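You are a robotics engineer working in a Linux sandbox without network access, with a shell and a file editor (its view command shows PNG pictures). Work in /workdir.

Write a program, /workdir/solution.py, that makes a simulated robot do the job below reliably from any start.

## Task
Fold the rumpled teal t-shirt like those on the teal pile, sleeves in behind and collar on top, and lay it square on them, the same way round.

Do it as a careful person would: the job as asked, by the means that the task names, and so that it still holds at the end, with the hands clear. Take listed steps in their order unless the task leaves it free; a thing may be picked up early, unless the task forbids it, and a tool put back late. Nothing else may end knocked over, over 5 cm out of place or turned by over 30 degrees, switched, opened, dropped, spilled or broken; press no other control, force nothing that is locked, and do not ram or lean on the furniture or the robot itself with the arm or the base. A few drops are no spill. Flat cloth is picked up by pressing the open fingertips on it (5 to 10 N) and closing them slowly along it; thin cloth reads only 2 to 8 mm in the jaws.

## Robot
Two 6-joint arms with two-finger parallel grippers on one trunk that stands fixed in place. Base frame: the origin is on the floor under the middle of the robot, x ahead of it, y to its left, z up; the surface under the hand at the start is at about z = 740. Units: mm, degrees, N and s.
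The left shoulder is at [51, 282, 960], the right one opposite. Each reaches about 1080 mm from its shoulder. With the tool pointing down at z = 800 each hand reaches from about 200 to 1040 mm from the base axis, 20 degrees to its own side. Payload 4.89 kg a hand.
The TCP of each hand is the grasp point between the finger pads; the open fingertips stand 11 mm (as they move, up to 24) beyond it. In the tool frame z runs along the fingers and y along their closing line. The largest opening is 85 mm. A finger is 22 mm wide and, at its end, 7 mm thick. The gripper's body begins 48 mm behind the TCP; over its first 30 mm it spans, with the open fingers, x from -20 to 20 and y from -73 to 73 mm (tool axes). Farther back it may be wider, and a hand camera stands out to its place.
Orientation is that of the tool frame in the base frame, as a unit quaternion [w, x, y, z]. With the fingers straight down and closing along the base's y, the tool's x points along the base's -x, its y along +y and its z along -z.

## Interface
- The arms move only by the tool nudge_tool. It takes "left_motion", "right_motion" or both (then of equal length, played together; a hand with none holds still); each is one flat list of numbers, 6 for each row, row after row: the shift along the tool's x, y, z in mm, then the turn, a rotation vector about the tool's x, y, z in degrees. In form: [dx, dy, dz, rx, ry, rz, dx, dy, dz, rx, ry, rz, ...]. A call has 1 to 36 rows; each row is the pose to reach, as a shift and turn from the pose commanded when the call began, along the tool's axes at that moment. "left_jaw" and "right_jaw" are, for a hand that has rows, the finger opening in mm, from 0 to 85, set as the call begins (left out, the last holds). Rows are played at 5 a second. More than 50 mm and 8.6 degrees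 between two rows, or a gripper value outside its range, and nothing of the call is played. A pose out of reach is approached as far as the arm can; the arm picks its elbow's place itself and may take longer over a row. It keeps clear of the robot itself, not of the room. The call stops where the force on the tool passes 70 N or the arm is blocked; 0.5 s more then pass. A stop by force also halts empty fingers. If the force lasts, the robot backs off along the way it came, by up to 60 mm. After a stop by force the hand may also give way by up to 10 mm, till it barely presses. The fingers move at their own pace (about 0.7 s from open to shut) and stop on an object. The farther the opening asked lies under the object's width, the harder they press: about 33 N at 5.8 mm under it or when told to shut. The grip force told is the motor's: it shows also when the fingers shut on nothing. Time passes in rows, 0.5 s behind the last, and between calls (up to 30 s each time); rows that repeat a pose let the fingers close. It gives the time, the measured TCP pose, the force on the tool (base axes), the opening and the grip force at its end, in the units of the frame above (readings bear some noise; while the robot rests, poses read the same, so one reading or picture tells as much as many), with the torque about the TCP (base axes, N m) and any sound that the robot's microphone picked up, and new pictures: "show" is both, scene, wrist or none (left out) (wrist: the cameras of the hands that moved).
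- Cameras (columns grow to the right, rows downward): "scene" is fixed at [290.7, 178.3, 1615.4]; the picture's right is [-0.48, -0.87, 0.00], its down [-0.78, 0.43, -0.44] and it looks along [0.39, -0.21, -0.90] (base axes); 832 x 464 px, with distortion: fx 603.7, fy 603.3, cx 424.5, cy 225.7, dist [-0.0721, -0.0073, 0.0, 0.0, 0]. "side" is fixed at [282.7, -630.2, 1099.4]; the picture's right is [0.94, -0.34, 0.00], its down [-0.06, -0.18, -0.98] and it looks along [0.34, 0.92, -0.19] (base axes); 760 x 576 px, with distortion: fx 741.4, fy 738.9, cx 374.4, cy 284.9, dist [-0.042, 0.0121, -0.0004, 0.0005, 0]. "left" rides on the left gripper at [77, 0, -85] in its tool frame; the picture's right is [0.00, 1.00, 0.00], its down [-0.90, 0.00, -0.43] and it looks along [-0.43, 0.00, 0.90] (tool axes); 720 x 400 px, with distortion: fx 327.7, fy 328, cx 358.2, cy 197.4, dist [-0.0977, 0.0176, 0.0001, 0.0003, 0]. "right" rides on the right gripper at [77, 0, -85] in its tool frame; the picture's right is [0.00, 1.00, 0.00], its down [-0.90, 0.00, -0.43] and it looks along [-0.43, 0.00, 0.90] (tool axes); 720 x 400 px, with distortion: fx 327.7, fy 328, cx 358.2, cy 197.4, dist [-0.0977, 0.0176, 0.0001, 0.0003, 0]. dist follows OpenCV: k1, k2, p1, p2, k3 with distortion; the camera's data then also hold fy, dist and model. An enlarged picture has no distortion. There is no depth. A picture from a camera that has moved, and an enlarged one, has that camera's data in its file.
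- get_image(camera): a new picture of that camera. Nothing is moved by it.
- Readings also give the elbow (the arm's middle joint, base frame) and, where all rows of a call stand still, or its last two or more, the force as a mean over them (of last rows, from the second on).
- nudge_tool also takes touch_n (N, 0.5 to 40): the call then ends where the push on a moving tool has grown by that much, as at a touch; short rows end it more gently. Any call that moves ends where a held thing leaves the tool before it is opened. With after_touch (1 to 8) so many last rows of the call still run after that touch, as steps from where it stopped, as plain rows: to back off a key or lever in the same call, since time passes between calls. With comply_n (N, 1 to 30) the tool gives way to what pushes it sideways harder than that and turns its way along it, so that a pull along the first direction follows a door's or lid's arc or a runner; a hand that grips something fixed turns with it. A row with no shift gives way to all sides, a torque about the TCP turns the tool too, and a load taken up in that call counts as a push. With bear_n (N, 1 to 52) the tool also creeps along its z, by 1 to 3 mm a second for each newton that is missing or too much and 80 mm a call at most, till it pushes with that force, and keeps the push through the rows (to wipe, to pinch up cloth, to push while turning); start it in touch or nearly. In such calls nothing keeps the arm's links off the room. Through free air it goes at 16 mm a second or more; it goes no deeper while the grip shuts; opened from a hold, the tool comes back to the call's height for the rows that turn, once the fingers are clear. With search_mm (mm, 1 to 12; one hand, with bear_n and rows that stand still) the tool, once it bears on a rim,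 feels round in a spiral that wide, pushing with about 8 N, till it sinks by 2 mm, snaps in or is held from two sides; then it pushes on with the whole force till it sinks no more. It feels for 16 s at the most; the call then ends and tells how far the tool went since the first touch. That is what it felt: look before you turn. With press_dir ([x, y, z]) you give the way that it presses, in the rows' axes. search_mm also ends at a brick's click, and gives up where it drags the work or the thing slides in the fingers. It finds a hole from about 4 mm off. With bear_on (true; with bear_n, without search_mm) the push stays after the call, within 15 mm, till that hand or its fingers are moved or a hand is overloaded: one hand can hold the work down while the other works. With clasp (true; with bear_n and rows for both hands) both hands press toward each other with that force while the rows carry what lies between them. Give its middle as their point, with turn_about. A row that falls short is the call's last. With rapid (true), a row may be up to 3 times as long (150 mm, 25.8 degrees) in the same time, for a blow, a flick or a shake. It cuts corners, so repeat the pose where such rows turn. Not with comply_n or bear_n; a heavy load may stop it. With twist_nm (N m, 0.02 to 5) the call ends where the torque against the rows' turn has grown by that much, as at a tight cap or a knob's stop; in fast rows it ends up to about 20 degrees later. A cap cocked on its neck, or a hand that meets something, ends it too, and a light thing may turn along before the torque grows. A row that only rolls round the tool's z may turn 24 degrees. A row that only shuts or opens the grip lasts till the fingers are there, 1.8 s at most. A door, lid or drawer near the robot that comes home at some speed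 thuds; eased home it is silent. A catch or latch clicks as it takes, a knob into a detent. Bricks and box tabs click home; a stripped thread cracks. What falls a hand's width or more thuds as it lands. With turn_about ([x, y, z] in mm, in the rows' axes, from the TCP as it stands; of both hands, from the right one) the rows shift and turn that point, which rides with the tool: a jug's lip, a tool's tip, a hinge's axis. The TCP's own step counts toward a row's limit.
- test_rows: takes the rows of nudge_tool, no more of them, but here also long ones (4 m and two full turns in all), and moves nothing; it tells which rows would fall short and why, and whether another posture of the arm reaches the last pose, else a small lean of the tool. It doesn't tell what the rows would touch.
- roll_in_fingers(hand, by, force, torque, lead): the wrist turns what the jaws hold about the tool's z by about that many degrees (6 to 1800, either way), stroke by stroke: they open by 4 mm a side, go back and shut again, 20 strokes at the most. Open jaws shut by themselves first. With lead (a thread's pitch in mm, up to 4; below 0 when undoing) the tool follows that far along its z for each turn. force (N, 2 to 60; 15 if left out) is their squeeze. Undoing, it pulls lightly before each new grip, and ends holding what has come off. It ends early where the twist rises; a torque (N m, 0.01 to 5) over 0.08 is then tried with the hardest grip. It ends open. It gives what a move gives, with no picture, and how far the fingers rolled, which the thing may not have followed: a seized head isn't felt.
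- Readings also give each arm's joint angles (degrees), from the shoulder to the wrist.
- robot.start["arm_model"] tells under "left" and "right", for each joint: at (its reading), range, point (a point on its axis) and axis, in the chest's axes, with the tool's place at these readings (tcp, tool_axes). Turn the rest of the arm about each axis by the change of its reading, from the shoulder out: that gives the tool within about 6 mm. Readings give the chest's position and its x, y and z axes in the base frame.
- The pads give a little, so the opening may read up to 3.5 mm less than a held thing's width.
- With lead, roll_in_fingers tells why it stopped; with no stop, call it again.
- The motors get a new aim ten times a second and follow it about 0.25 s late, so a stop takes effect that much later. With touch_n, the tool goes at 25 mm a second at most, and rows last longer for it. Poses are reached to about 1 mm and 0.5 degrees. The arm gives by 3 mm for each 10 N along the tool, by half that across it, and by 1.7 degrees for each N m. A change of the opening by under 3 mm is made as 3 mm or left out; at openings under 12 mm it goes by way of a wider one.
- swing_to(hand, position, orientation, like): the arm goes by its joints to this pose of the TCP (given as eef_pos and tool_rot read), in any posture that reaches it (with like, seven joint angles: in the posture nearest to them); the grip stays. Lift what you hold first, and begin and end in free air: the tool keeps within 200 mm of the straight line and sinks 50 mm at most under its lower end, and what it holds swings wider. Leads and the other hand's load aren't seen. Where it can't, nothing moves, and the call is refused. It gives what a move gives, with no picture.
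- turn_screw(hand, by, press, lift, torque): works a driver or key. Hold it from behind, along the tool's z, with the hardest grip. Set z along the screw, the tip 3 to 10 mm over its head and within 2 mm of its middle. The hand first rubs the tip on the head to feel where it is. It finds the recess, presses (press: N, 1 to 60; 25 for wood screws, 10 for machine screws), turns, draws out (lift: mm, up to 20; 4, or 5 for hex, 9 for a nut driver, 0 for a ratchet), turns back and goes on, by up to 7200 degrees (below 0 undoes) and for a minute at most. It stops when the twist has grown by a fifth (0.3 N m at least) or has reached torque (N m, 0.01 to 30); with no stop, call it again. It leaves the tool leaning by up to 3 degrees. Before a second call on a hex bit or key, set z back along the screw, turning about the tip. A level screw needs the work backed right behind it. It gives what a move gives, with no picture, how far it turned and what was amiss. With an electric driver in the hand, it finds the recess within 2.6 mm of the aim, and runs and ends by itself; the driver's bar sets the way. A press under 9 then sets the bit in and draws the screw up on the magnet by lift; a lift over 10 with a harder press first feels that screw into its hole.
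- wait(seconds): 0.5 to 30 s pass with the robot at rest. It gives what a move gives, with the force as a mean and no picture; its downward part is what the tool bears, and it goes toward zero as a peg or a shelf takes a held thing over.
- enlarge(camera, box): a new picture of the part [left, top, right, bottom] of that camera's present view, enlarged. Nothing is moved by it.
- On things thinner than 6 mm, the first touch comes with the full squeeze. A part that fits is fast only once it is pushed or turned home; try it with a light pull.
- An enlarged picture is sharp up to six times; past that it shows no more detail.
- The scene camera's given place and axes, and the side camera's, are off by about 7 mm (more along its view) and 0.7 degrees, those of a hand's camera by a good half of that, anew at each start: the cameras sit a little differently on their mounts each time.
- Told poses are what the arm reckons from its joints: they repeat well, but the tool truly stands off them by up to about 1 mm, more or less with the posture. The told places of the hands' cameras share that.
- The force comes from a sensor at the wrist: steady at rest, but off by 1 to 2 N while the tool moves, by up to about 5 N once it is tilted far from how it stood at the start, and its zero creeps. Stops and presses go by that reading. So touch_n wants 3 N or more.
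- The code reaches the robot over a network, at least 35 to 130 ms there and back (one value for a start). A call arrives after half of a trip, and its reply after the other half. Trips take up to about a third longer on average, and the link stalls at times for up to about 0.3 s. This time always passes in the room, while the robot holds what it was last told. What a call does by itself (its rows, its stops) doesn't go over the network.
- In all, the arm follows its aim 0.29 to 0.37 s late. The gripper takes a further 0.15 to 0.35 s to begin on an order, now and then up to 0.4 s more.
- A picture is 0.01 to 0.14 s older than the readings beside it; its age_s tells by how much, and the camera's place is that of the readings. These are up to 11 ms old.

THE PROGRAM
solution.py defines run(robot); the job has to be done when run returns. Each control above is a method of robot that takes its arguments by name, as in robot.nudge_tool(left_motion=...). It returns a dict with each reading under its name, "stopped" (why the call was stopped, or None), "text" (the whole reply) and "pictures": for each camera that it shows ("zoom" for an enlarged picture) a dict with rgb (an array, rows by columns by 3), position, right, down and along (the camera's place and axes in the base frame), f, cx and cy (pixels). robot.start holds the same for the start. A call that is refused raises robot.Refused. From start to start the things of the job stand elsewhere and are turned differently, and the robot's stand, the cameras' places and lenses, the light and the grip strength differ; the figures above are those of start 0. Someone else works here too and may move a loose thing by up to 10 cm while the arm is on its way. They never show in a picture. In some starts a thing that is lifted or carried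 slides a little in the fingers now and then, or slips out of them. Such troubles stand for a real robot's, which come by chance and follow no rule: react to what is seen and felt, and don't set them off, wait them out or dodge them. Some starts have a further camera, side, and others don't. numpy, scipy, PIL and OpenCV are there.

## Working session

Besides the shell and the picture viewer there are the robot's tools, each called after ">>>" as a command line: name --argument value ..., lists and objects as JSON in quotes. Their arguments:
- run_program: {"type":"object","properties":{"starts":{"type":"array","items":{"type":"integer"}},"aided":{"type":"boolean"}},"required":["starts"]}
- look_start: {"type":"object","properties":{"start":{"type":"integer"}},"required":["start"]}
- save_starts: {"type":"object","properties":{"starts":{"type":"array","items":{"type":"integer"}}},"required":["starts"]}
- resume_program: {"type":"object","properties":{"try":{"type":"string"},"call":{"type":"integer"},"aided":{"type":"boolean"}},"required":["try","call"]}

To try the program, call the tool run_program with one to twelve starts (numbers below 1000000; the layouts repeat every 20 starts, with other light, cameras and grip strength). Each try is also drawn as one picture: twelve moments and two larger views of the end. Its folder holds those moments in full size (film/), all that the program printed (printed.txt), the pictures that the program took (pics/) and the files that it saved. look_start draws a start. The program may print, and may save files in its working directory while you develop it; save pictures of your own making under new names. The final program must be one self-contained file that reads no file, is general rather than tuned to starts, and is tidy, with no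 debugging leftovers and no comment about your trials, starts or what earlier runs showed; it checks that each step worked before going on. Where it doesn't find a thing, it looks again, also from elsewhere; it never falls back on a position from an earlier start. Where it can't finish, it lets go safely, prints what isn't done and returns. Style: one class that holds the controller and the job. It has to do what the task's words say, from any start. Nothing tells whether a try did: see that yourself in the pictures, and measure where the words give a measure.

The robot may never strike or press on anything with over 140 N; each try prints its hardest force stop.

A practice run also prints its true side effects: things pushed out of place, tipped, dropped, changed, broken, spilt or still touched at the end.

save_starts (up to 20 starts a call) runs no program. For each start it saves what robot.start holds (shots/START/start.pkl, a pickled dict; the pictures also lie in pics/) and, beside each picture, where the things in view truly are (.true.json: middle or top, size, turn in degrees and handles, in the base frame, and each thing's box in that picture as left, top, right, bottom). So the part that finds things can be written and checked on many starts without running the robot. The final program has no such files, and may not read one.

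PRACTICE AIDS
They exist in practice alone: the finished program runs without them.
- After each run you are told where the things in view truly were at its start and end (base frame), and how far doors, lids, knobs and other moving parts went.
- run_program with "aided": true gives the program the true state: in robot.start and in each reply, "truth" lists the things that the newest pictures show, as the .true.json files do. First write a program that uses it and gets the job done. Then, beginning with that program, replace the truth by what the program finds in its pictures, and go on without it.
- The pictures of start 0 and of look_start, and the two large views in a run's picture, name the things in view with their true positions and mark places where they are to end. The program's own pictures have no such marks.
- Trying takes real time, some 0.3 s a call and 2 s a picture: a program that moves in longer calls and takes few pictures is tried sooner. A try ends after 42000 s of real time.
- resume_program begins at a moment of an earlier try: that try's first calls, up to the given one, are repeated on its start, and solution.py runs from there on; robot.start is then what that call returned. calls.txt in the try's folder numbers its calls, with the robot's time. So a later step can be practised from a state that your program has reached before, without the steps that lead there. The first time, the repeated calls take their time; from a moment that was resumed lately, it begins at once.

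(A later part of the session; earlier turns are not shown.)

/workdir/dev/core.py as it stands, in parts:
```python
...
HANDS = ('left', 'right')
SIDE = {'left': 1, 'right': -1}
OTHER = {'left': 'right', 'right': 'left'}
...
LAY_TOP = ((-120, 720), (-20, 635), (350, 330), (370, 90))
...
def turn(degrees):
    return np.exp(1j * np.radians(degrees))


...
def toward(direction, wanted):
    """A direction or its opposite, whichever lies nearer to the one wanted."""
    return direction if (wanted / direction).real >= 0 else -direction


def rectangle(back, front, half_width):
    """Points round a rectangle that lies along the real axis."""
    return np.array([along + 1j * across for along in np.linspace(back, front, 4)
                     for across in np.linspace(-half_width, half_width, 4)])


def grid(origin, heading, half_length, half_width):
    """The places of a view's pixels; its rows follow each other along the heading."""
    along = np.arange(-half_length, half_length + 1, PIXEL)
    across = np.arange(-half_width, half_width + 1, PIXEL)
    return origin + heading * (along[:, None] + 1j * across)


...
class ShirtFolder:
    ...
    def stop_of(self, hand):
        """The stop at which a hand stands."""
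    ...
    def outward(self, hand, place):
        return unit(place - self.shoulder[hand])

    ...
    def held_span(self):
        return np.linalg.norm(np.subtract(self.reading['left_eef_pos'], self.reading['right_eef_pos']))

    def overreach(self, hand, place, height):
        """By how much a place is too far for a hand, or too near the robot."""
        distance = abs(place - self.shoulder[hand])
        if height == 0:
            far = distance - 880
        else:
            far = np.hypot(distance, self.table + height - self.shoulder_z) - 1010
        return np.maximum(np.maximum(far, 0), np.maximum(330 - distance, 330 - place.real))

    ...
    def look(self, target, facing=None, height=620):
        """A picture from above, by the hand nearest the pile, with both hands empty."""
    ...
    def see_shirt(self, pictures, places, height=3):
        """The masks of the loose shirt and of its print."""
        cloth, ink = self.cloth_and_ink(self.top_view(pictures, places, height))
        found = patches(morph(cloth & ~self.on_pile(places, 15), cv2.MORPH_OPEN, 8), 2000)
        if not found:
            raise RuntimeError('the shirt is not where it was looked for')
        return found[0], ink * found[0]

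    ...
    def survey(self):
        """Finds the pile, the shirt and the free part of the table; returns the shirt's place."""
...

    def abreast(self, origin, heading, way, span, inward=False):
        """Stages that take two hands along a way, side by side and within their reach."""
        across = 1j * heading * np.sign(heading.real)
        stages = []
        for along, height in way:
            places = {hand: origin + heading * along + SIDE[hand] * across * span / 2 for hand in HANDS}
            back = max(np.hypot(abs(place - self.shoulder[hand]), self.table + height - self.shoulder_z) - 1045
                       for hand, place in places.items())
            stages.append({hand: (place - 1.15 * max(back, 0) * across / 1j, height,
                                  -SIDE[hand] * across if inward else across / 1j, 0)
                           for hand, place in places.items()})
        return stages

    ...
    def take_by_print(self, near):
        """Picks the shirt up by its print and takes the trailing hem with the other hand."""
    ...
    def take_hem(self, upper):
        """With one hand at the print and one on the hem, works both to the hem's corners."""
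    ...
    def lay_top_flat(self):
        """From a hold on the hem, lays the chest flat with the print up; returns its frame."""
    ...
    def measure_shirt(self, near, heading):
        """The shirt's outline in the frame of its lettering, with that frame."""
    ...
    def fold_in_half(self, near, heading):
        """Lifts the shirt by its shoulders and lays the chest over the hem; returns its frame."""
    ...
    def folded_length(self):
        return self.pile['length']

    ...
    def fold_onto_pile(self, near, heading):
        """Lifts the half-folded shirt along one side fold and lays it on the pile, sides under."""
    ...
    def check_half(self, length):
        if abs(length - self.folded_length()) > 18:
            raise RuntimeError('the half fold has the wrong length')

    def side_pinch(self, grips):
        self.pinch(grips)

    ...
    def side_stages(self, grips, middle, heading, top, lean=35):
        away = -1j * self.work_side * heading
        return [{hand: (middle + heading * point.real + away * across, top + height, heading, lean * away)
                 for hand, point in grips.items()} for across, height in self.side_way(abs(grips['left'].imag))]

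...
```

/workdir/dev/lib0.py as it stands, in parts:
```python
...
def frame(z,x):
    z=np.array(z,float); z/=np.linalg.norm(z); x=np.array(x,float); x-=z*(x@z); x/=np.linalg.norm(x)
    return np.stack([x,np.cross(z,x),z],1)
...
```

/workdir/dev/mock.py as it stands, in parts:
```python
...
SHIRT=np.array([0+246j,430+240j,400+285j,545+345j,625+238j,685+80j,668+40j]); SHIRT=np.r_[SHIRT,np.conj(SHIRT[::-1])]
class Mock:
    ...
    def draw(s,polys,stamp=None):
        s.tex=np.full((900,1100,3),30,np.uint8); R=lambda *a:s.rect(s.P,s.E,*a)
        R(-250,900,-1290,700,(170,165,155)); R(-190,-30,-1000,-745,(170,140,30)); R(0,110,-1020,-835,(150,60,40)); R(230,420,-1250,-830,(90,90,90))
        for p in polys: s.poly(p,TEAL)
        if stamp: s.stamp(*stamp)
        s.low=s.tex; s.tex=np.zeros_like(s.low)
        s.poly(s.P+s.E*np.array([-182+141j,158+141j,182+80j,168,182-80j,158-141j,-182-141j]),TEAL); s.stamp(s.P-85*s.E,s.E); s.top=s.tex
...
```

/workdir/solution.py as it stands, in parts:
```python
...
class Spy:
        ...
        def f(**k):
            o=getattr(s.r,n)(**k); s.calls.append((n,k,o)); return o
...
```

```bash
cd /workdir; sed -n 520,730p dev/core.py
```

```text
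                                  -SIDE[hand] * across if inward else across / 1j, 0)
                           for hand, place in places.items()})
        return stages

    # --------------------------------------------------------------- the job

    def find_print(self, pictures, near):
        """The place where most of the print shows on the heap, or None; and the heap's middle."""
        places = grid(near, 1, 400, 400)
        cloth, ink = self.see_shirt(pictures, places, 45)
        density = cv2.GaussianBlur(ink, (0, 0), 8)
        spot = places.flat[density.argmax()]
        return (spot if ink[abs(places - spot) < 45].sum() * PIXEL ** 2 > 120 else None), places[cloth].mean()

    def take_by_print(self, near):
        """Picks the shirt up by its print and takes the trailing hem with the other hand."""
        origin, _ = self.plan(rectangle(-200, 200, 280), (), 1, 0)
        upper = self.nearer_hand(origin)
        lower = OTHER[upper]
        origin, heading = self.plan(rectangle(-220, 290, 120), [(upper, along, height) for along, height in TRAIL]
                                    + [(lower, -200, 0)], 1j * SIDE[upper], 50)
        spot, near = self.find_print(self.look(near), near)
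        if spot is None:
            raise RuntimeError('no print shows')
        self.move({lower: self.parking(lower)})
        for _ in range(3):
            pictures = self.move({upper: self.vantage(upper, spot, 300)}, rest=1, show='wrist', jaws={upper: 50})
            seen, spot = spot, self.find_print(pictures, spot)[0]
            if spot is None:
                raise RuntimeError('no print shows')
            if abs(spot - seen) < 25:
                break
        self.pinch({upper: (spot, self.outward(upper, spot))}, opening=50, clear=130, force=5)
        way = [{upper: (origin + heading * along, height, 1, 0)} for along, height in TRAIL]
        self.move({upper: (spot, 300, 1, 0)}, way[0], ramp=0.4)
        self.check_grip(upper)
        tail = origin - 150 * heading
        way[-1][lower] = self.vantage(lower, tail, 400, toward(1j * heading, 1))
        pictures = self.move(*way[1:], speed=400, ramp=0.2, rest=1, show='wrist', jaws={lower: OPENING})
        self.pinch_corner(lower, pictures[HANDS.index(lower)], tail, -heading)
        return upper

    def pinch_corner(self, hand, picture, near, direction):
        tip, inward = self.find_corner([picture], near, direction)
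        preferred = self.outward(hand, tip) - 1j * SIDE[hand]
        self.pinch({hand: (tip + 22 * inward, toward(inward, preferred))})

    def take_hem(self, upper):
        """With one hand at the print and one on the hem, works both to the hem's corners."""
        lower = OTHER[upper]
        for _ in range(4):
            span = self.held_span() + 15
            origin, heading = self.plan(
                rectangle(-190, 240, 260),
                [(hand, along + 0.5j * SIDE[hand] * span, height) for hand in HANDS for along, height in LAY_CORNER]
                + [(hand, -150 + 80j * SIDE[lower], 0) for hand in HANDS], 1, 40)
            inward = self.abreast(origin, heading, LAY_CORNER[:-1], span, inward=True)
            self.move(*self.hoist(inward[0]), speed=450, ramp=0.4)
            self.check_grip(*HANDS)
            inward[-1] = {hand: (*stop[:3], 18 * stop[2]) for hand, stop in inward[-1].items()}
            pictures = self.move(*inward[1:], speed=350, ramp=0.2, show='wrist')
            direction = -heading * turn(-30 * SIDE[lower])
            tip, _ = self.find_corner(pictures, origin, direction)
            place, height = self.stop_of(lower)[:2]
            hem = abs((place - tip) / heading + 0.8 * height)
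            free = upper if self.hem_is_whole(hem) else lower
            self.move(*self.abreast(origin, heading, LAY_CORNER[-1:], span), speed=350)
            self.release(free)
            pictures = self.move({free: self.vantage(free, tip + 30 * heading, 380, heading)}, rest=1, show='wrist')
            self.pinch_corner(free, pictures[0], tip, direction)
            if free == upper:
                return
        raise RuntimeError('the corners of the hem were not found')

    def hem_is_whole(self, hem):
        return hem > WHOLE_HEM

    def lay_top_flat(self):
        """From a hold on the hem, lays the chest flat with the print up; returns its frame."""
        span = self.held_span() + 10
        for sense in (-1, 1):
            origin, heading = self.plan(
                rectangle(-20, 400, 280),
                [(hand, along + 0.5j * sense * -SIDE[hand] * span, height) for hand in HANDS for along, height in LAY_TOP[1:]]
                + [(hand, 60 + 1j * sense * -SIDE[hand] * SHOULDER_GRIP, 0) for hand in HANDS], -sense, 40)
            inward = self.abreast(origin, heading, LAY_TOP[:-1], span, inward=True)
            self.move(*self.hoist(inward[0]), speed=450, ramp=0.4)
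            self.check_grip(*HANDS)
            inward[-1] = {hand: (*stop[:3], 18 * stop[2]) for hand, stop in inward[-1].items()}
            pictures = self.move(*inward[1:], speed=330, ramp=0.2, show='wrist')
            ink = self.see_shirt(pictures, grid(origin + 200 * heading, heading, 200, 160))[1]
            if ink.sum() * PIXEL ** 2 > 400:
                self.move(*self.abreast(origin, heading, LAY_TOP[-1:], span), speed=300)
                self.release(*HANDS)
                return origin + 170 * heading, -heading
        raise RuntimeError('the print shows on neither side')

    def measure_shirt(self, near, heading):
        """The shirt's outline in the frame of its lettering, with that frame."""
        places = grid(near, heading, 300, 400)
        cloth, ink = self.see_shirt(self.look(near, toward(heading, self.outward(self.eye, near))), places, 5)
        lettering, heading, score = self.match_print(places, ink)
        if score < 0.5:
            raise RuntimeError('the print does not lie flat')
        return (places[cloth] - lettering) / heading, lettering, heading

    @staticmethod
    def edges(points, across):
        """Where the cloth begins and ends along a line beside the middle line."""
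        along = points.real[abs(points.imag - across) < 3]
        if not len(along):
            raise RuntimeError('the shirt does not lie open')
        return along.min(), along.max()

    def fold_in_half(self, near, heading):
        """Lifts the shirt by its shoulders and lays the chest over the hem; returns its frame."""
        points, lettering, heading = self.measure_shirt(near, heading)
        sense = np.sign(heading.real)
        grips = {}
        for hand in HANDS:
            across = sense * SIDE[hand] * SHOULDER_GRIP
            grips[hand] = (lettering + heading * complex(self.shoulder_edge(points, across) - 20, across), sense * heading)
        self.pinch(grips)
        span = abs(grips['left'][0] - grips['right'][0]) - OPENING
        fold = -self.folded_length() / 2
        way = self.half_fold_way(fold)
        reaches = [(hand, along + 0.5j * sense * SIDE[hand] * span, height) for hand in HANDS for along, height in way[1:]]
        reaches += [(hand, point, 0) for hand, point in self.side_grips(self.folded_length()).items()]
        cloth = np.r_[rectangle(fold, -fold, 240), 50 + 290j, 50 - 290j]
        origin, heading = self.plan(cloth, reaches, sense * turn(20 * sense * -self.work_side), 60)
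        stages = self.abreast(origin, heading, way, span)
        self.move(*self.hoist(stages[0]), speed=400, ramp=0.6, rest=2)
        self.check_grip(*HANDS)
        self.move(*stages[1:], speed=250, ramp=0.4)
        self.release(*HANDS)
        return origin, heading

    def shoulder_edge(self, points, across):
        return self.edges(points, across)[1]

    def half_fold_way(self, fold):
        end = -fold - GRIP_TO_COLLAR
        chest = end - fold
        hem = fold + HEM_TO_GRIP - chest - 12
        return ((hem + 40, HEM_TO_GRIP + 45), (hem - 90, HEM_TO_GRIP - 40), (fold - 35, chest + 25),
                (fold - 10, chest - 15), (end - 40, 75), (end, 60), (end, 32))

    def folded_length(self):
        return self.pile['length']

    def side_grips(self, length):
        """Where the hands hold the line of a side fold, in the frame of the half-folded shirt."""
        across = 1j * self.work_side * (self.pile['width'] / 2 - 3)
        ends = (length / 2 - 68 + across, -length / 2 + 28 + across)

        def farthest(hands):
            return max(abs(self.pile['middle'] + self.pile['heading'] * np.conj(end) - self.shoulder[hand])
                       for hand, end in zip(hands, ends))

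        return dict(zip(min(HANDS, HANDS[::-1], key=farthest), ends))

    def fold_onto_pile(self, near, heading):
        """Lifts the half-folded shirt along one side fold and lays it on the pile, sides under."""
        self.measure_pile(self.pile['middle'])
        points, lettering, heading = self.measure_shirt(near, heading)
        fold = np.median([self.edges(points, across)[0] for across in range(-120, 121, 20)])
        collar = points.real[abs(points.imag) < 130].max()
        middle = lettering + heading * (fold + collar) / 2
        self.check_half(collar - fold)
        grips = self.side_grips(collar - fold)
        self.side_pinch({hand: (middle + heading * point, heading) for hand, point in grips.items()})
        stages = self.side_stages(grips, self.pile['middle'], self.pile['heading'], self.pile_top)
        self.move(*self.hoist(stages[0]), speed=400, ramp=0.6, rest=2)
        self.check_grip(*HANDS)
        self.move(*stages[1:], speed=250, ramp=0.4)
        self.release(*HANDS, opening=35)

    def check_half(self, length):
        if abs(length - self.folded_length()) > 18:
            raise RuntimeError('the half fold has the wrong length')

    def side_pinch(self, grips):
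        self.pinch(grips)

    def side_way(self, half):
        return ((-160, 520), (-60, 450), (half - 70, 370), (half + 24, 280), (half + 5, 250), (10, 135), (-half, 42))

    def side_stages(self, grips, middle, heading, top, lean=35):
        away = -1j * self.work_side * heading
        return [{hand: (middle + heading * point.real + away * across, top + height, heading, lean * away)
                 for hand, point in grips.items()} for across, height in self.side_way(abs(grips['left'].imag))]

    def do_job(self):
        near = self.survey()
        upper = self.take_by_print(near)
        self.take_hem(upper)
        frame = self.lay_top_flat()
        frame = self.fold_in_half(*frame)
        self.fold_onto_pile(*frame)
        self.look(self.pile['middle'], self.pile['heading'])


def run(robot):
    ShirtFolder(robot).do_job()
```

View /workdir/start0/pics/000_scene.png

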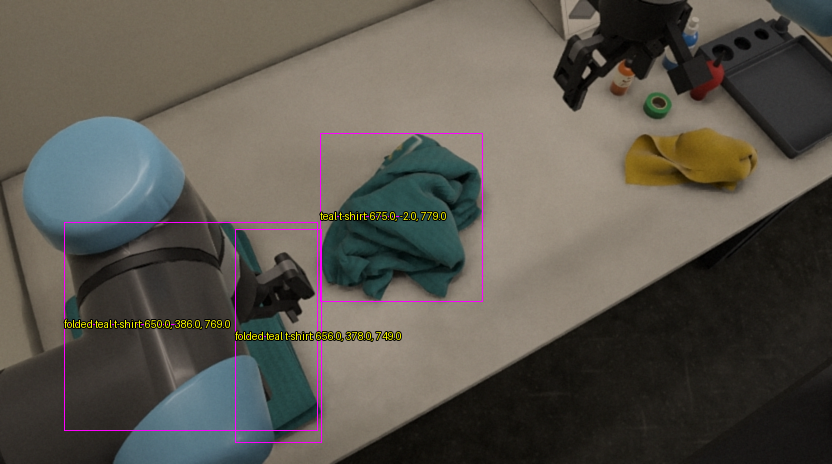

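```bash
cd /workdir; cat tools/sheet.py tools/geo.py dev/lib0.py; ls runs | head -80; ls -t view | head -30
```

```text
import sys, cv2, numpy as np
def sheet(files, out, cols=3, w=640, labels=None):
    ims=[]
    for i,f in enumerate(files):
        im=cv2.imread(f) if isinstance(f,str) else f
        if im is None: im=np.zeros((100,180,3),np.uint8)
        im=cv2.resize(im,(w,int(im.shape[0]*w/im.shape[1])),interpolation=cv2.INTER_AREA)
        lab=labels[i] if labels else (f if isinstance(f,str) else str(i))
        cv2.putText(im,lab[-50:],(4,14),0,0.45,(0,255,255),1)
        ims.append(im)
    h=max(i.shape[0] for i in ims)
    rows=(len(ims)+cols-1)//cols
    S=np.zeros((rows*h,cols*w,3),np.uint8)
    for k,im in enumerate(ims):
        S[(k//cols)*h:(k//cols)*h+im.shape[0],(k%cols)*w:(k%cols+1)*w]=im
    cv2.imwrite(out,S)
if __name__=='__main__':
    sheet(sys.argv[4:],sys.argv[1],int(sys.argv[2]),int(sys.argv[3]))
import numpy as np, cv2, json
def load(path):
    d=json.load(open(path[:-4]+'.json')); d['rgb']=cv2.imread(path)[:,:,::-1].copy(); return d
def project(c,P):
    P=np.asarray(P,float)-np.array(c['position'])
    z=P@np.array(c['along']); x=P@np.array(c['right'])/z; y=P@np.array(c['down'])/z
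    k=c.get('dist')
    if k is not None:
        r2=np.minimum(x*x+y*y,2.5); s=1+k[0]*r2+k[1]*r2*r2+k[4]*r2**3
        x,y=x*s+2*k[2]*x*y+k[3]*(r2+2*x*x), y*s+k[2]*(r2+2*y*y)+2*k[3]*x*y
    u=c['f']*x+c['cx']; v=c.get('fy',c['f'])*y+c['cy']
    u=np.where(z>0,u,-1e4)
    return np.stack([u,v],-1)
def ortho(c,x0,x1,y0,y1,z=740,res=1.5):
    xs=np.arange(x1,x0,-res); ys=np.arange(y1,y0,-res)
    X,Y=np.meshgrid(xs,ys,indexing='ij')
    uv=project(c,np.stack([X,Y,np.full_like(X,z)],-1)).astype(np.float32)
    return cv2.remap(c['rgb'],uv[...,0],uv[...,1],cv2.INTER_CUBIC)
def grid(im,x0,x1,y0,y1,res,step=100):
    im=im.copy()
    for x in range(int(np.ceil(x0/step))*step,int(x1),step):
        r=int((x1-x)/res); cv2.line(im,(0,r),(12,r),(255,255,0),1); cv2.putText(im,str(x),(14,r+4),0,0.4,(255,255,0),1)
        for y in range(int(np.ceil(y0/step))*step,int(y1),step):
            cv2.circle(im,(int((y1-y)/res),r),1,(255,0,0),-1)
    for y in range(int(np.ceil(y0/step))*step,int(y1),step):
        r=int((y1-y)/res); cv2.line(im,(r,0),(r,12),(255,255,0),1); cv2.putText(im,str(y),(r-12,24),0,0.4,(255,255,0),1)
    return im
import time, json
import numpy as np, cv2
from scipy.spatial.transform import Rotation as Rot
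H=('left','right')
DOWN=np.array([[-1.,0,0],[0,1,0],[0,0,-1]])
def rz(a): return Rot.from_euler('z',a,degrees=True).as_matrix()
def frame(z,x):
    z=np.array(z,float); z/=np.linalg.norm(z); x=np.array(x,float); x-=z*(x@z); x/=np.linalg.norm(x)
    return np.stack([x,np.cross(z,x),z],1)
class Bot:
    def __init__(s,robot):
        s.r=robot; s.last=robot.start; s.t0=time.time()
    def log(s,*a): print('[%.0f|%.1f]'%(time.time()-s.t0,s.last['t']),*a,flush=True)
    def pose(s,h):
        q=s.last[h+'_tool_rot']
        return np.array(s.last[h+'_eef_pos'],float),Rot.from_quat([q[1],q[2],q[3],q[0]]).as_matrix()
    def state(s):
        L=s.last
        return ' '.join('%s p%s F%s w%s'%(h[0],L[h+'_eef_pos'],L[h+'_contact_force'],L[h+'_grip_width']) for h in H)+' stop=%s'%L['stopped']
    def play(s,paths,jaws={},**kw):
        n=max(len(p) for p in paths.values())
        for i in range(0,n,36):
            a={}
            for h,path in paths.items():
                path=list(path)+[path[-1]]*(n-len(path))
                p0,R0=s.pose(h); rows=[]
                for p,R in path[i:i+36]:
                    rows+=list(R0.T@(p-p0))+list(Rot.from_matrix(R0.T@R).as_rotvec(degrees=True))
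                a[h+'_motion']=[round(float(v),2) for v in rows]
                if h in jaws and i==0: a[h+'_jaw']=jaws[h]
            s.last=s.r.nudge_tool(**a,**kw)
            if s.last['stopped']: break
        s.log(s.state())
        return s.last
    def go(s,*ways,step=45,turn=7.5,jaws={},hold=0,**kw):
        cur={h:s.pose(h) for h in H}; hands=[h for h in H if any(h in w for w in ways)]
        paths={h:[] for h in hands}
        for w in ways:
            seg={}
            for h in hands:
                p0,R0=cur[h]; p,R=w.get(h,(p0,R0))
                p=p0 if p is None else np.array(p,float); R=R0 if R is None else R
                seg[h]=(p0,R0,p,Rot.from_matrix(R0.T@R).as_rotvec()); cur[h]=(p,R)
            n=max(1,max(int(np.ceil(max(np.linalg.norm(p-p0)/step,np.degrees(np.linalg.norm(v))/turn))) for p0,R0,p,v in seg.values()))
            for h,(p0,R0,p,v) in seg.items():
                paths[h]+=[(p0+(p-p0)*k/n,R0@Rot.from_rotvec(v*k/n).as_matrix()) for k in range(1,n+1)]
        for h in hands: paths[h]+=[paths[h][-1]]*hold
        return s.play(paths,jaws,**kw)
    def jaw(s,jaws,n=5,**kw):
        return s.play({h:[s.pose(h)]*n for h in jaws},jaws,**kw)
    def pic(s,c):
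        r=s.r.get_image(camera=c); s.last={**s.last,**r}
        if 'truth' in s.last: s.log([ {k:v for k,v in t.items() if k!='box'} for t in s.last['truth'] if t['name']=='teal t-shirt'])
        return s.last['pictures'][c]

BASE={'left':np.array([60.,420,960]),'right':np.array([60.,-420,960])}
SIDE={'left':-1,'right':1}
def arm(h,p,R):
    """wrist points and the stretch of the arm"""
    z=R[:,2]; W=np.array(p,float)-242*z; d=W-BASE[h]; r=np.hypot(d[0],d[1])
    psi=np.arctan2(d[1],d[0])-SIDE[h]*np.arcsin(min(1,134/r))
    n=np.array([-np.sin(psi),np.cos(psi),0]); a5=np.cross(z,n); a5/=np.linalg.norm(a5)
    W1=W-100*a5-SIDE[h]*134*n
    return dict(W=W,W1=W1,n=n,reach=np.linalg.norm(W1-BASE[h]),wall=max(W1[1]-SIDE[h]*60*n[1],W[1])+48)
def orient(h,p,tilt=0,yaw=0,az=None):
    d=np.array(p,float)-BASE[h]
    a=np.arctan2(d[1],d[0]) if az is None else np.radians(az)
    ax=np.array([np.sin(a),-np.cos(a),0])
    return Rot.from_rotvec(ax*np.radians(tilt)).as_matrix()@rz(yaw)@DOWN
def fit(h,p,yaw=0,lo=0,az=None):
    best=None
    for t in range(int(lo),121,3):
        R=orient(h,p,t,yaw,az); r=arm(h,p,R)['reach']
        if r<795: return (np.array(p,float),R)
        if best is None or r<best[0]: best=(r,R)
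    print('far',h,p,best[0]); return (np.array(p,float),best[1])
002_start4
003_start4
004_start0
004_start18
004_start19
004_start20
004_start25
004_start27
004_start28
004_start29
004_start5
004_start7
004_start8
004_start9
005_start0
006_start5
007_start40
007_start41
007_start42
007_start43
007_start46
007_start50
007_start52
007_start54
a.png
b.png
```

```bash
cd /workdir; cat > dev/mockrun.py <<'EOF'
import sys,traceback,numpy as np
sys.path.insert(0,'/workdir/dev')
import core
from core import *
from mock import Mock,SHIRT
class F(ShirtFolder):
    def stage(s,n): s.robot.stage=n; s.times.append((n,round(s.robot.d['t'])))
    def plan(s,*a):
        o,h=super().plan(*a); m=s.robot; s.plans.append((m.stage,np.round((o-m.P)/m.E),round(np.angle(h/m.E,deg=True))))
        if m.stage=='print' and len(a[1]): s.pending=lambda:m.draw([o+h*np.array([-220+40j,-220-40j,290-60j,290+60j])])
        if m.stage=='hem':
            sp=s.held_span(); l=SIDE[OTHER[s.upper]]; s.k+=1
            m.draw([o+h*np.array([240+.5j*sp,240-.5j*sp,-100-200j*l,(-190+120j*l)])])
        if m.stage=='top':
            e=-h; hem=o+h*580
            m.draw([hem+e*SHIRT],(hem+e*410,e) if (s.flip or h.real>0) else None)
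        if m.stage=='half':
            L=s.folded_length(); hem=o+h*(L/2-685)
            P=SHIRT.copy(); P=np.where(P.real<685-L,685-L+1j*P.imag,P)
            s.pending=lambda:m.draw([hem+h*P],(hem+h*410,h))
        return o,h
    def check_grip(s,*h):
        if s.pending: s.pending(); s.pending=None
    def hem_is_whole(s,hem): return s.k>=2
def go(k,flip=False):
    m=Mock(k); f=F(m); f.times=[]; f.plans=[]; f.pending=None; f.k=0; f.flip=flip
    try:
        f.stage('survey'); near=f.survey()
        f.stage('print'); f.upper=f.take_by_print(near)
        f.stage('hem'); f.take_hem(f.upper)
        f.stage('top'); fr=f.lay_top_flat()
        f.stage('half'); fr=f.fold_in_half(*fr)
        f.stage('pile'); f.fold_onto_pile(*fr)
        f.stage('end')
    except Exception: print(traceback.format_exc()[-500:])
    print(k,m.P,f.times); print('   plans',f.plans); print('   warn',m.warn,flush=True)
    return m,f
if __name__=='__main__':
    for k in map(int,sys.argv[1:]): go(k)
EOF
time python dev/mockrun.py 0
```

```text
0 (650+386j) [('survey', 0), ('print', 26), ('hem', 48), ('top', 80), ('half', 89), ('pile', 107), ('end', 128)]
   plans [('print', np.complex128(138-446j), 0), ('print', np.complex128(-38-414j), -90), ('hem', np.complex128(26-446j), 0), ('hem', np.complex128(26-446j), 0), ('top', np.complex128(-70-446j), -10), ('half', np.complex128(58-494j), -150)]
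   warn {('pile', 'arms close'): 70}
real	0m2.541s
user	0m2.505s
sys	0m0.236s
```

```bash
cd /workdir; python - <<'EOF'
import re
s=open('dev/core.py').read()
s=s.replace("cloth = np.r_[rectangle(fold, -fold, 240), 50 + 290j, 50 - 290j]","cloth = rectangle(fold, -fold, 260)")
s=s.replace("origin, heading = self.plan(cloth, reaches, sense * turn(20 * sense * -self.work_side), 60)","origin, heading = self.plan(cloth, reaches, sense * turn(20 * sense * -self.work_side), 30)")
open('dev/core.py','w').write(s)
s=open('dev/mockrun.py').read()
s=s.replace("np.round((o-m.P)/m.E)","complex(np.round((o-m.P)/m.E))").replace("for k in map(int,sys.argv[1:]): go(k)","for k in map(int,sys.argv[1:]): go(k); go(k,True)")
open('dev/mockrun.py','w').write(s)
EOF
time python dev/mockrun.py 0 2 4 10 14 16 17 13 6 3 1 12 | cut -c1-420
```

```text
ecent call last):
  File "/workdir/dev/mockrun.py", line 33, in go
    f.stage('pile'); f.fold_onto_pile(*fr)
                     ~~~~~~~~~~~~~~~~^^^^^
  File "/workdir/dev/core.py", line 684, in fold_onto_pile
    points, lettering, heading = self.measure_shirt(near, heading)
                                 ~~~~~~~~~~~~~~~~~~^^^^^^^^^^^^^^^
  File "/workdir/dev/core.py", line 623, in measure_shirt
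    raise RuntimeError('the print does not lie flat')
RuntimeError: the print does not lie flat

0 (650+386j) [('survey', 0), ('print', 26), ('hem', 48), ('top', 80), ('half', 89), ('pile', 107)]
   plans [('print', (138-446j), 0), ('print', (-38-414j), -90), ('hem', (26-446j), 0), ('hem', (26-446j), 0), ('top', (-70-446j), -10), ('half', (-22-446j), 180)]
   warn {}
ecent call last):
  File "/workdir/dev/mockrun.py", line 33, in go
    f.stage('pile'); f.fold_onto_pile(*fr)
                     ~~~~~~~~~~~~~~~~^^^^^
  File "/workdir/dev/core.py", line 684, in fold_onto_pile
    points, lettering, heading = self.measure_shirt(near, heading)
                                 ~~~~~~~~~~~~~~~~~~^^^^^^^^^^^^^^^
  File "/workdir/dev/core.py", line 623, in measure_shirt
    raise RuntimeError('the print does not lie flat')
RuntimeError: the print does not lie flat

0 (650+386j) [('survey', 0), ('print', 26), ('hem', 48), ('top', 80), ('half', 89), ('pile', 107)]
   plans [('print', (138-446j), 0), ('print', (-38-414j), -90), ('hem', (26-446j), 0), ('hem', (26-446j), 0), ('top', (-70-446j), -10), ('half', (-22-446j), 180)]
   warn {}
Traceback (most recent call last):
  File "/workdir/dev/mockrun.py", line 33, in go
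    f.stage('pile'); f.fold_onto_pile(*fr)
                     ~~~~~~~~~~~~~~~~^^^^^
  File "/workdir/dev/core.py", line 688, in fold_onto_pile
    self.check_half(collar - fold)
    ~~~~~~~~~~~~~~~^^^^^^^^^^^^^^^
  File "/workdir/dev/core.py", line 699, in check_half
    raise RuntimeError('the half fold has the wrong length')
RuntimeError: the half fold has the wrong length

2 (450+386j) [('survey', 0), ('print', 26), ('hem', 49), ('top', 80), ('half', 90), ('pile', 107)]
   plans [('print', (130-446j), 0), ('print', (178-446j), -90), ('hem', (130-446j), 0), ('hem', (146-446j), 0), ('top', (-62-446j), 0), ('half', (114-478j), 170)]
   warn {('survey', 'left near'): 18, ('hem', 'right clutter'): 18}
Traceback (most recent call last):
  File "/workdir/dev/mockrun.py", line 33, in go
    f.stage('pile'); f.fold_onto_pile(*fr)
                     ~~~~~~~~~~~~~~~~^^^^^
  File "/workdir/dev/core.py", line 688, in fold_onto_pile
    self.check_half(collar - fold)
    ~~~~~~~~~~~~~~~^^^^^^^^^^^^^^^
  File "/workdir/dev/core.py", line 699, in check_half
    raise RuntimeError('the half fold has the wrong length')
RuntimeError: the half fold has the wrong length

2 (450+386j) [('survey', 0), ('print', 26), ('hem', 49), ('top', 80), ('half', 90), ('pile', 107)]
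   plans [('print', (130-446j), 0), ('print', (178-446j), -90), ('hem', (130-446j), 0), ('hem', (146-446j), 0), ('top', (-62-446j), 0), ('half', (114-478j), 170)]
   warn {('survey', 'left near'): 18, ('hem', 'right clutter'): 18}
Traceback (most recent call last):
  File "/workdir/dev/mockrun.py", line 33, in go
    f.stage('pile'); f.fold_onto_pile(*fr)
                     ~~~~~~~~~~~~~~~~^^^^^
  File "/workdir/dev/core.py", line 688, in fold_onto_pile
    self.check_half(collar - fold)
    ~~~~~~~~~~~~~~~^^^^^^^^^^^^^^^
  File "/workdir/dev/core.py", line 699, in check_half
    raise RuntimeError('the half fold has the wrong length')
RuntimeError: the half fold has the wrong length

4 (550+386j) [('survey', 0), ('print', 26), ('hem', 49), ('top', 81), ('half', 90), ('pile', 107)]
   plans [('print', (126-446j), 0), ('print', (174-462j), -90), ('hem', (46-446j), 0), ('hem', (62-446j), 0), ('top', (-66-446j), -10), ('half', (62-494j), 160)]
   warn {}
Traceback (most recent call last):
  File "/workdir/dev/mockrun.py", line 33, in go
    f.stage('pile'); f.fold_onto_pile(*fr)
                     ~~~~~~~~~~~~~~~~^^^^^
  File "/workdir/dev/core.py", line 688, in fold_onto_pile
    self.check_half(collar - fold)
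    ~~~~~~~~~~~~~~~^^^^^^^^^^^^^^^
  File "/workdir/dev/core.py", line 699, in check_half
    raise RuntimeError('the half fold has the wrong length')
RuntimeError: the half fold has the wrong length

4 (550+386j) [('survey', 0), ('print', 26), ('hem', 49), ('top', 81), ('half', 90), ('pile', 107)]
   plans [('print', (126-446j), 0), ('print', (174-462j), -90), ('hem', (46-446j), 0), ('hem', (62-446j), 0), ('top', (-66-446j), -10), ('half', (62-494j), 160)]
   warn {}
Traceback (most recent call last):
  File "/workdir/dev/mockrun.py", line 33, in go
    f.stage('pile'); f.fold_onto_pile(*fr)
                     ~~~~~~~~~~~~~~~~^^^^^
  File "/workdir/dev/core.py", line 688, in fold_onto_pile
    self.check_half(collar - fold)
    ~~~~~~~~~~~~~~~^^^^^^^^^^^^^^^
  File "/workdir/dev/core.py", line 699, in check_half
    raise RuntimeError('the half fold has the wrong length')
RuntimeError: the half fold has the wrong length

10 (800+386j) [('survey', 0), ('print', 26), ('hem', 49), ('top', 80), ('half', 89), ('pile', 107)]
   plans [('print', (148-446j), 0), ('print', (36-462j), -60), ('hem', (4-446j), 0), ('hem', (4-446j), 0), ('top', (-140-446j), 0), ('half', (-76-494j), 180)]
   warn {}
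Traceback (most recent call last):
  File "/workdir/dev/mockrun.py", line 33, in go
    f.stage('pile'); f.fold_onto_pile(*fr)
                     ~~~~~~~~~~~~~~~~^^^^^
  File "/workdir/dev/core.py", line 688, in fold_onto_pile
    self.check_half(collar - fold)
    ~~~~~~~~~~~~~~~^^^^^^^^^^^^^^^
  File "/workdir/dev/core.py", line 699, in check_half
    raise RuntimeError('the half fold has the wrong length')
RuntimeError: the half fold has the wrong length

10 (800+386j) [('survey', 0), ('print', 26), ('hem', 49), ('top', 80), ('half', 89), ('pile', 107)]
   plans [('print', (148-446j), 0), ('print', (36-462j), -60), ('hem', (4-446j), 0), ('hem', (4-446j), 0), ('top', (-140-446j), 0), ('half', (-76-494j), 180)]
   warn {}
14 (800+436j) [('survey', 0), ('print', 27), ('hem', 49), ('top', 80), ('half', 90), ('pile', 108), ('end', 129)]
   plans [('print', (100-448j), 0), ('print', (20-464j), -60), ('hem', (4-448j), 0), ('hem', (4-448j), 0), ('top', (-124-448j), 0), ('half', (-76-512j), 180)]
   warn {('pile', 'arms close'): 53, ('pile', 'right reach'): 92}
14 (800+436j) [('survey', 0), ('print', 27), ('hem', 49), ('top', 80), ('half', 90), ('pile', 108), ('end', 129)]
   plans [('print', (100-448j), 0), ('print', (20-464j), -60), ('hem', (4-448j), 0), ('hem', (4-448j), 0), ('top', (-124-448j), 0), ('half', (-76-512j), 180)]
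   warn {('pile', 'arms close'): 53, ('pile', 'right reach'): 92}
Traceback (most recent call last):
  File "/workdir/dev/mockrun.py", line 33, in go
    f.stage('pile'); f.fold_onto_pile(*fr)
                     ~~~~~~~~~~~~~~~~^^^^^
  File "/workdir/dev/core.py", line 688, in fold_onto_pile
    self.check_half(collar - fold)
    ~~~~~~~~~~~~~~~^^^^^^^^^^^^^^^
  File "/workdir/dev/core.py", line 699, in check_half
    raise RuntimeError('the half fold has the wrong length')
RuntimeError: the half fold has the wrong length

16 (700+436j) [('survey', 0), ('print', 27), ('hem', 49), ('top', 80), ('half', 90), ('pile', 107)]
   plans [('print', (120-448j), 0), ('print', (-72-416j), -90), ('hem', (40-448j), 0), ('hem', (40-448j), 0), ('top', (-72-448j), -10), ('half', (-56-480j), 180)]
   warn {}
Traceback (most recent call last):
  File "/workdir/dev/mockrun.py", line 33, in go
    f.stage('pile'); f.fold_onto_pile(*fr)
                     ~~~~~~~~~~~~~~~~^^^^^
  File "/workdir/dev/core.py", line 688, in fold_onto_pile
    self.check_half(collar - fold)
    ~~~~~~~~~~~~~~~^^^^^^^^^^^^^^^
  File "/workdir/dev/core.py", line 699, in check_half
    raise RuntimeError('the half fold has the wrong length')
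RuntimeError: the half fold has the wrong length

16 (700+436j) [('survey', 0), ('print', 27), ('hem', 49), ('top', 80), ('half', 90), ('pile', 107)]
   plans [('print', (120-448j), 0), ('print', (-72-416j), -90), ('hem', (40-448j), 0), ('hem', (40-448j), 0), ('top', (-72-448j), -10), ('half', (-56-480j), 180)]
   warn {}
Traceback (most recent call last):
  File "/workdir/dev/mockrun.py", line 33, in go
    f.stage('pile'); f.fold_onto_pile(*fr)
                     ~~~~~~~~~~~~~~~~^^^^^
  File "/workdir/dev/core.py", line 688, in fold_onto_pile
    self.check_half(collar - fold)
    ~~~~~~~~~~~~~~~^^^^^^^^^^^^^^^
  File "/workdir/dev/core.py", line 699, in check_half
    raise RuntimeError('the half fold has the wrong length')
RuntimeError: the half fold has the wrong length

17 (750+436j) [('survey', 0), ('print', 27), ('hem', 49), ('top', 80), ('half', 90), ('pile', 108)]
   plans [('print', (134-448j), 0), ('print', (38-464j), -60), ('hem', (38-448j), 0), ('hem', (38-448j), 0), ('top', (-106-448j), 0), ('half', (-58-496j), 180)]
   warn {}
Traceback (most recent call last):
  File "/workdir/dev/mockrun.py", line 33, in go
    f.stage('pile'); f.fold_onto_pile(*fr)
                     ~~~~~~~~~~~~~~~~^^^^^
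  File "/workdir/dev/core.py", line 688, in fold_onto_pile
    self.check_half(collar - fold)
    ~~~~~~~~~~~~~~~^^^^^^^^^^^^^^^
  File "/workdir/dev/core.py", line 699, in check_half
    raise RuntimeError('the half fold has the wrong length')
RuntimeError: the half fold has the wrong length

17 (750+436j) [('survey', 0), ('print', 27), ('hem', 49), ('top', 80), ('half', 90), ('pile', 108)]
   plans [('print', (134-448j), 0), ('print', (38-464j), -60), ('hem', (38-448j), 0), ('hem', (38-448j), 0), ('top', (-106-448j), 0), ('half', (-58-496j), 180)]
   warn {}
13 (750+486j) [('survey', 0), ('print', 27), ('hem', 48), ('top', 79), ('half', 89), ('pile', 107), ('end', 128)]
   plans [('print', (70-450j), 0), ('print', (-58-482j), 80), ('hem', (38-450j), 0), ('hem', (38-450j), 0), ('top', (-106-450j), 0), ('half', (-74-514j), 180)]
   warn {('pile', 'arms close'): 41, ('pile', 'right reach'): 113}
13 (750+486j) [('survey', 0), ('print', 27), ('hem', 48), ('top', 79), ('half', 89), ('pile', 107), ('end', 128)]
   plans [('print', (70-450j), 0), ('print', (-58-482j), 80), ('hem', (38-450j), 0), ('hem', (38-450j), 0), ('top', (-106-450j), 0), ('half', (-74-514j), 180)]
   warn {('pile', 'arms close'): 41, ('pile', 'right reach'): 113}
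6 (700+536j) [('survey', 0), ('print', 27), ('hem', 48), ('top', 79), ('half', 89), ('pile', 107), ('end', 128)]
   plans [('print', (136-452j), 0), ('print', (-40-484j), 90), ('hem', (40-452j), 0), ('hem', (40-452j), 0), ('top', (-72-452j), -10), ('half', (-56-516j), 180)]
   warn {('pile', 'arms close'): 45, ('pile', 'right reach'): 135}
6 (700+536j) [('survey', 0), ('print', 27), ('hem', 48), ('top', 79), ('half', 89), ('pile', 107), ('end', 128)]
   plans [('print', (136-452j), 0), ('print', (-40-484j), 90), ('hem', (40-452j), 0), ('hem', (40-452j), 0), ('top', (-72-452j), -10), ('half', (-56-516j), 180)]
   warn {('pile', 'arms close'): 45, ('pile', 'right reach'): 135}
3 (750+586j) [('survey', 0), ('print', 27), ('hem', 48), ('top', 79), ('half', 89), ('pile', 107), ('end', 128)]
   plans [('print', (134-454j), 0), ('print', (-42-486j), 90), ('hem', (22-438j), 0), ('hem', (22-438j), 0), ('top', (-106-454j), 0), ('half', (-90-534j), 180)]
   warn {('pile', 'arms close'): 36, ('pile', 'right reach'): 201}
3 (750+586j) [('survey', 0), ('print', 27), ('hem', 48), ('top', 79), ('half', 89), ('pile', 107), ('end', 128)]
   plans [('print', (134-454j), 0), ('print', (-42-486j), 90), ('hem', (22-438j), 0), ('hem', (22-438j), 0), ('top', (-106-454j), 0), ('half', (-90-534j), 180)]
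   warn {('pile', 'arms close'): 36, ('pile', 'right reach'): 201}
1 (600+736j) [('survey', 0), ('print', 27), ('hem', 49), ('top', 80), ('half', 90), ('pile', 107), ('end', 128)]
   plans [('print', (124-444j), 0), ('print', (188-524j), 90), ('hem', (28-444j), 0), ('hem', (28-444j), 0), ('top', (-68-444j), -10), ('half', (12-556j), 130)]
   warn {('print', 'right clutter'): 0, ('hem', 'right clutter'): 0, ('half', 'right clutter'): 29, ('pile', 'arms close'): 28, ('pile', 'right reach'): 295}
1 (600+736j) [('survey', 0), ('print', 27), ('hem', 49), ('top', 80), ('half', 90), ('pile', 107), ('end', 128)]
   plans [('print', (124-444j), 0), ('print', (188-524j), 90), ('hem', (28-444j), 0), ('hem', (28-444j), 0), ('top', (-68-444j), -10), ('half', (12-556j), 130)]
   warn {('print', 'right clutter'): 0, ('hem', 'right clutter'): 0, ('half', 'right clutter'): 29, ('pile', 'arms close'): 28, ('pile', 'right reach'): 295}
ecent call last):
  File "/workdir/dev/mockrun.py", line 33, in go
    f.stage('pile'); f.fold_onto_pile(*fr)
                     ~~~~~~~~~~~~~~~~^^^^^
  File "/workdir/dev/core.py", line 684, in fold_onto_pile
    points, lettering, heading = self.measure_shirt(near, heading)
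                                 ~~~~~~~~~~~~~~~~~~^^^^^^^^^^^^^^^
  File "/workdir/dev/core.py", line 623, in measure_shirt
    raise RuntimeError('the print does not lie flat')
RuntimeError: the print does not lie flat

12 (850-250j) [('survey', 0), ('print', 27), ('hem', 49), ('top', 79), ('half', 88), ('pile', 107)]
   plans [('print', (82-486j), 45), ('print', (14-328j), -5), ('hem', (-20-407j), 45), ('hem', (-20-407j), 45), ('top', (-110-588j), 45), ('half', (-54-419j), -125)]
   warn {('survey', 'right near'): 13, ('print', 'arms close'): 2, ('hem', 'arms close'): 60, ('hem', 'right near'): 3, ('top', 'right roll'): 175, ('half', 'arms close'): 41}
ecent call last):
  File "/workdir/dev/mockrun.py", line 33, in go
    f.stage('pile'); f.fold_onto_pile(*fr)
                     ~~~~~~~~~~~~~~~~^^^^^
  File "/workdir/dev/core.py", line 684, in fold_onto_pile
    points, lettering, heading = self.measure_shirt(near, heading)
                                 ~~~~~~~~~~~~~~~~~~^^^^^^^^^^^^^^^
  File "/workdir/dev/core.py", line 623, in measure_shirt
    raise RuntimeError('the print does not lie flat')
RuntimeError: the print does not lie flat

12 (850-250j) [('survey', 0), ('print', 27), ('hem', 49), ('top', 79), ('half', 88), ('pile', 107)]
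   plans [('print', (82-486j), 45), ('print', (14-328j), -5), ('hem', (-20-407j), 45), ('hem', (-20-407j), 45), ('top', (-110-588j), 45), ('half', (-54-419j), -125)]
   warn {('survey', 'right near'): 13, ('print', 'arms close'): 2, ('hem', 'arms close'): 60, ('hem', 'right near'): 3, ('top', 'right roll'): 175, ('half', 'arms close'): 41}
real	0m49.996s
user	0m50.220s
sys	0m1.878s
```

```bash
cd /workdir; python - <<'EOF'
s=open('dev/core.py').read()
s=s.replace('''    def abreast(self, origin, heading, way, span, inward=False):
        """Stages that take two hands along a way, side by side and within their reach."""
        across = 1j * heading * np.sign(heading.real)
''','''    def abreast(self, origin, heading, way, span, sense=1, inward=False):
        """Stages that take two hands along a way, side by side and within their reach; with
        a sense of -1 the left hand is on the right of the way."""
        across = 1j * heading * sense
''')
s=s.replace("inward = self.abreast(origin, heading, LAY_TOP[:-1], span, inward=True)","inward = self.abreast(origin, heading, LAY_TOP[:-1], span, -sense, inward=True)")
s=s.replace("self.abreast(origin, heading, LAY_TOP[-1:], span), speed=300","self.abreast(origin, heading, LAY_TOP[-1:], span, -sense), speed=300")
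s=s.replace("stages = self.abreast(origin, heading, way, span)","stages = self.abreast(origin, heading, way, span, sense)")
s=s.replace("cloth = rectangle(fold, -fold, 260)\n        origin, heading = self.plan(cloth, reaches, sense * turn(20 * sense * -self.work_side), 30)",
"""wanted = self.pile['heading'] * turn(-self.work_side * (80 - 30 * sense))
        origin, heading = self.plan(rectangle(fold, -fold, 200), reaches, wanted, 40)""")
s=s.replace('''    def measure_shirt(self, near, heading):
        """The shirt's outline in the frame of its lettering, with that frame."""
        places = grid(near, heading, 300, 400)
        cloth, ink = self.see_shirt(self.look(near, toward(heading, self.outward(self.eye, near))), places, 5)
''','''    def measure_shirt(self, near, heading, facing):
        """The shirt's outline in the frame of its lettering, with that frame."""
        places = grid(near, heading, 300, 400)
        cloth, ink = self.see_shirt(self.look(near, toward(facing, self.outward(self.eye, near))), places, 5)
''')
s=s.replace('''        points, lettering, heading = self.measure_shirt(near, heading)
        sense''','''        points, lettering, heading = self.measure_shirt(near, heading, heading)
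        sense''')
s=s.replace('''        points, lettering, heading = self.measure_shirt(near, heading)
        fold''','''        points, lettering, heading = self.measure_shirt(near, heading, 1j * heading)
        fold''')
s=s.replace('''        self.side_pinch({hand: (middle + heading * point, heading) for hand, point in grips.items()})
        stages = self.side_stages(grips, self.pile['middle'], self.pile['heading'], self.pile_top)
''','''        self.side_pinch({hand: (middle + heading * point, heading) for hand, point in grips.items()})
        twists = {hand: self.stop_of(hand)[2] / heading for hand in HANDS}
        stages = self.side_stages(grips, twists, self.pile['middle'], self.pile['heading'], self.pile_top)
''')
s=s.replace("def side_stages(self, grips, middle, heading, top, lean=35):","def side_stages(self, grips, twists, middle, heading, top, lean=35):")
s=s.replace("top + height, heading, lean * away)","top + height, heading * twists[hand], lean * away)")
s=s.replace("far = distance - 880","far = distance - 890")
s=s.replace("        return self.pile['length']\n","        return self.pile['length'] + 8\n")
open('dev/core.py','w').write(s)
s=open('dev/mockrun.py').read()
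s=s.replace("    def hem_is_whole","    def check_half(s,l): s.plans.append(('len',round(l),round(s.folded_length())))\n    def hem_is_whole")
s=s.replace("(s.flip or h.real>0)","(h.real<0 if s.flip else h.real>0)").replace("traceback.format_exc()[-500:]","traceback.format_exc()[-100:]")
s=s.replace("print(k,m.P,f.times); print('   plans',f.plans)","print(k,m.P,f.times[-1],f.plans[4:])")
open('dev/mockrun.py','w').write(s)
EOF
time python dev/mockrun.py 0 2 4 10 14 16 17 13 6 3 1 12 | cut -c1-320
```

```text
0 (650+386j) ('end', 127) [('top', (-70-446j), -10), ('half', (10-382j), 90), ('len', 376, 376)]
   warn {('pile', 'arms close'): 30}
0 (650+386j) ('end', 132) [('top', (-70-446j), -10), ('top', (282-446j), 180), ('half', (58-446j), 90), ('len', 376, 376)]
   warn {('half', 'right clutter'): 15, ('half', 'arms close'): 1, ('pile', 'arms close'): 30}
2 (450+386j) ('end', 127) [('top', (-62-446j), 0), ('half', (98-446j), 110), ('len', 374, 376)]
   warn {('survey', 'left near'): 18, ('hem', 'right clutter'): 18, ('pile', 'arms close'): 25}
2 (450+386j) ('end', 133) [('top', (-62-446j), 0), ('top', (322-510j), 170), ('half', (98-494j), 80), ('len', 373, 376)]
   warn {('survey', 'left near'): 18, ('hem', 'right clutter'): 18, ('top', 'left backwall'): 24, ('half', 'right clutter'): 61, ('pile', 'arms close'): 25}
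4 (550+386j) ('end', 127) [('top', (-66-446j), -10), ('half', (62-430j), 100), ('len', 372, 376)]
   warn {('pile', 'arms close'): 14}
4 (550+386j) ('end', 133) [('top', (-66-446j), -10), ('top', (302-510j), 170), ('half', (62-462j), 50), ('len', 372, 376)]
   warn {('half', 'right clutter'): 61, ('pile', 'arms close'): 14}
irt
    raise RuntimeError('the print does not lie flat')
RuntimeError: the print does not lie flat

10 (800+386j) ('pile', 108) [('top', (-140-446j), 0), ('half', (-44-334j), 80)]
   warn {('half', 'arms close'): 12}
10 (800+386j) ('end', 132) [('top', (-140-446j), 0), ('top', (164-446j), 180), ('half', (-44-430j), 90), ('len', 373, 376)]
   warn {('pile', 'arms close'): 71, ('pile', 'right reach'): 49}
irt
    raise RuntimeError('the print does not lie flat')
RuntimeError: the print does not lie flat

14 (800+436j) ('pile', 108) [('top', (-124-448j), 0), ('half', (-28-352j), 80)]
   warn {('half', 'arms close'): 14}
14 (800+436j) ('end', 133) [('top', (-124-448j), 0), ('top', (164-448j), 180), ('half', (-44-480j), 90), ('len', 373, 376)]
   warn {('half', 'right reach'): 4, ('pile', 'arms close'): 55, ('pile', 'right reach'): 91}
16 (700+436j) ('end', 127) [('top', (-72-448j), -10), ('half', (-8-400j), 90), ('len', 373, 376)]
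   warn {('pile', 'arms close'): 39, ('pile', 'right reach'): 44}
16 (700+436j) ('end', 133) [('top', (-72-448j), -10), ('top', (232-448j), 180), ('half', (40-480j), 90), ('len', 373, 376)]
   warn {('pile', 'arms close'): 39, ('pile', 'right reach'): 44}
17 (750+436j) ('end', 128) [('top', (-106-448j), 0), ('half', (-26-368j), 90), ('len', 376, 376)]
   warn {('pile', 'arms close'): 38, ('pile', 'right reach'): 65}
17 (750+436j) ('end', 133) [('top', (-106-448j), 0), ('top', (198-448j), 180), ('half', (-10-480j), 90), ('len', 377, 376)]
   warn {('pile', 'arms close'): 38, ('pile', 'right reach'): 66}
13 (750+486j) ('end', 127) [('top', (-106-450j), 0), ('half', (-10-386j), 90), ('len', 372, 376)]
   warn {('pile', 'arms close'): 43, ('pile', 'right reach'): 110}
13 (750+486j) ('end', 133) [('top', (-106-450j), 0), ('top', (198-450j), 180), ('half', (-10-514j), 90), ('len', 372, 376)]
   warn {('half', 'right reach'): 1, ('pile', 'arms close'): 43, ('pile', 'right reach'): 110}
6 (700+536j) ('end', 127) [('top', (-72-452j), -10), ('half', (24-436j), 90), ('len', 373, 376)]
   warn {('pile', 'arms close'): 47, ('pile', 'right reach'): 133}
6 (700+536j) ('end', 132) [('top', (-72-452j), -10), ('top', (216-452j), 180), ('half', (8-516j), 80), ('len', 373, 376)]
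   warn {('pile', 'arms close'): 47, ('pile', 'right reach'): 133}
3 (750+586j) ('end', 128) [('top', (-106-454j), 0), ('half', (6-486j), 80), ('len', 373, 376)]
   warn {('half', 'arms close'): 15, ('pile', 'arms close'): 39, ('pile', 'right reach'): 200}
irt
    raise RuntimeError('the print does not lie flat')
RuntimeError: the print does not lie flat

3 (750+586j) ('pile', 112) [('top', (-106-454j), 0), ('top', (182-454j), 180), ('half', (-10-406j), 10)]
   warn {}
1 (600+736j) ('end', 128) [('top', (-68-444j), -10), ('half', (44-476j), 90), ('len', 373, 376)]
   warn {('print', 'right clutter'): 0, ('hem', 'right clutter'): 0, ('half', 'right clutter'): 29, ('pile', 'arms close'): 30, ('pile', 'right reach'): 294}
1 (600+736j) ('end', 133) [('top', (-68-444j), -10), ('top', (300-508j), 170), ('half', (60-524j), 40), ('len', 373, 376)]
   warn {('print', 'right clutter'): 0, ('hem', 'right clutter'): 0, ('half', 'right clutter'): 87, ('pile', 'arms close'): 33, ('pile', 'right reach'): 294}
irt
    raise RuntimeError('the print does not lie flat')
RuntimeError: the print does not lie flat

12 (850-250j) ('pile', 109) [('top', (-65-588j), 55), ('half', (-190-238j), 70)]
   warn {('survey', 'right near'): 13, ('hem', 'arms close'): 75, ('hem', 'right near'): 2, ('top', 'right roll'): 177, ('top', 'arms close'): 9, ('half', 'arms close'): 96, ('half', 'left reach'): 110, ('half', 'right roll'): 180, ('pile', 'arms close'): 72}
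irt
    raise RuntimeError('the print does not lie flat')
RuntimeError: the print does not lie flat

12 (850-250j) ('pile', 113) [('top', (-65-588j), 55), ('top', (71-204j), -95), ('half', (-65-294j), 20)]
   warn {('survey', 'right near'): 13, ('hem', 'arms close'): 75, ('hem', 'right near'): 2, ('top', 'right roll'): 177, ('top', 'arms close'): 100, ('half', 'arms close'): 28}
real	0m53.565s
user	0m54.110s
sys	0m1.599s
```

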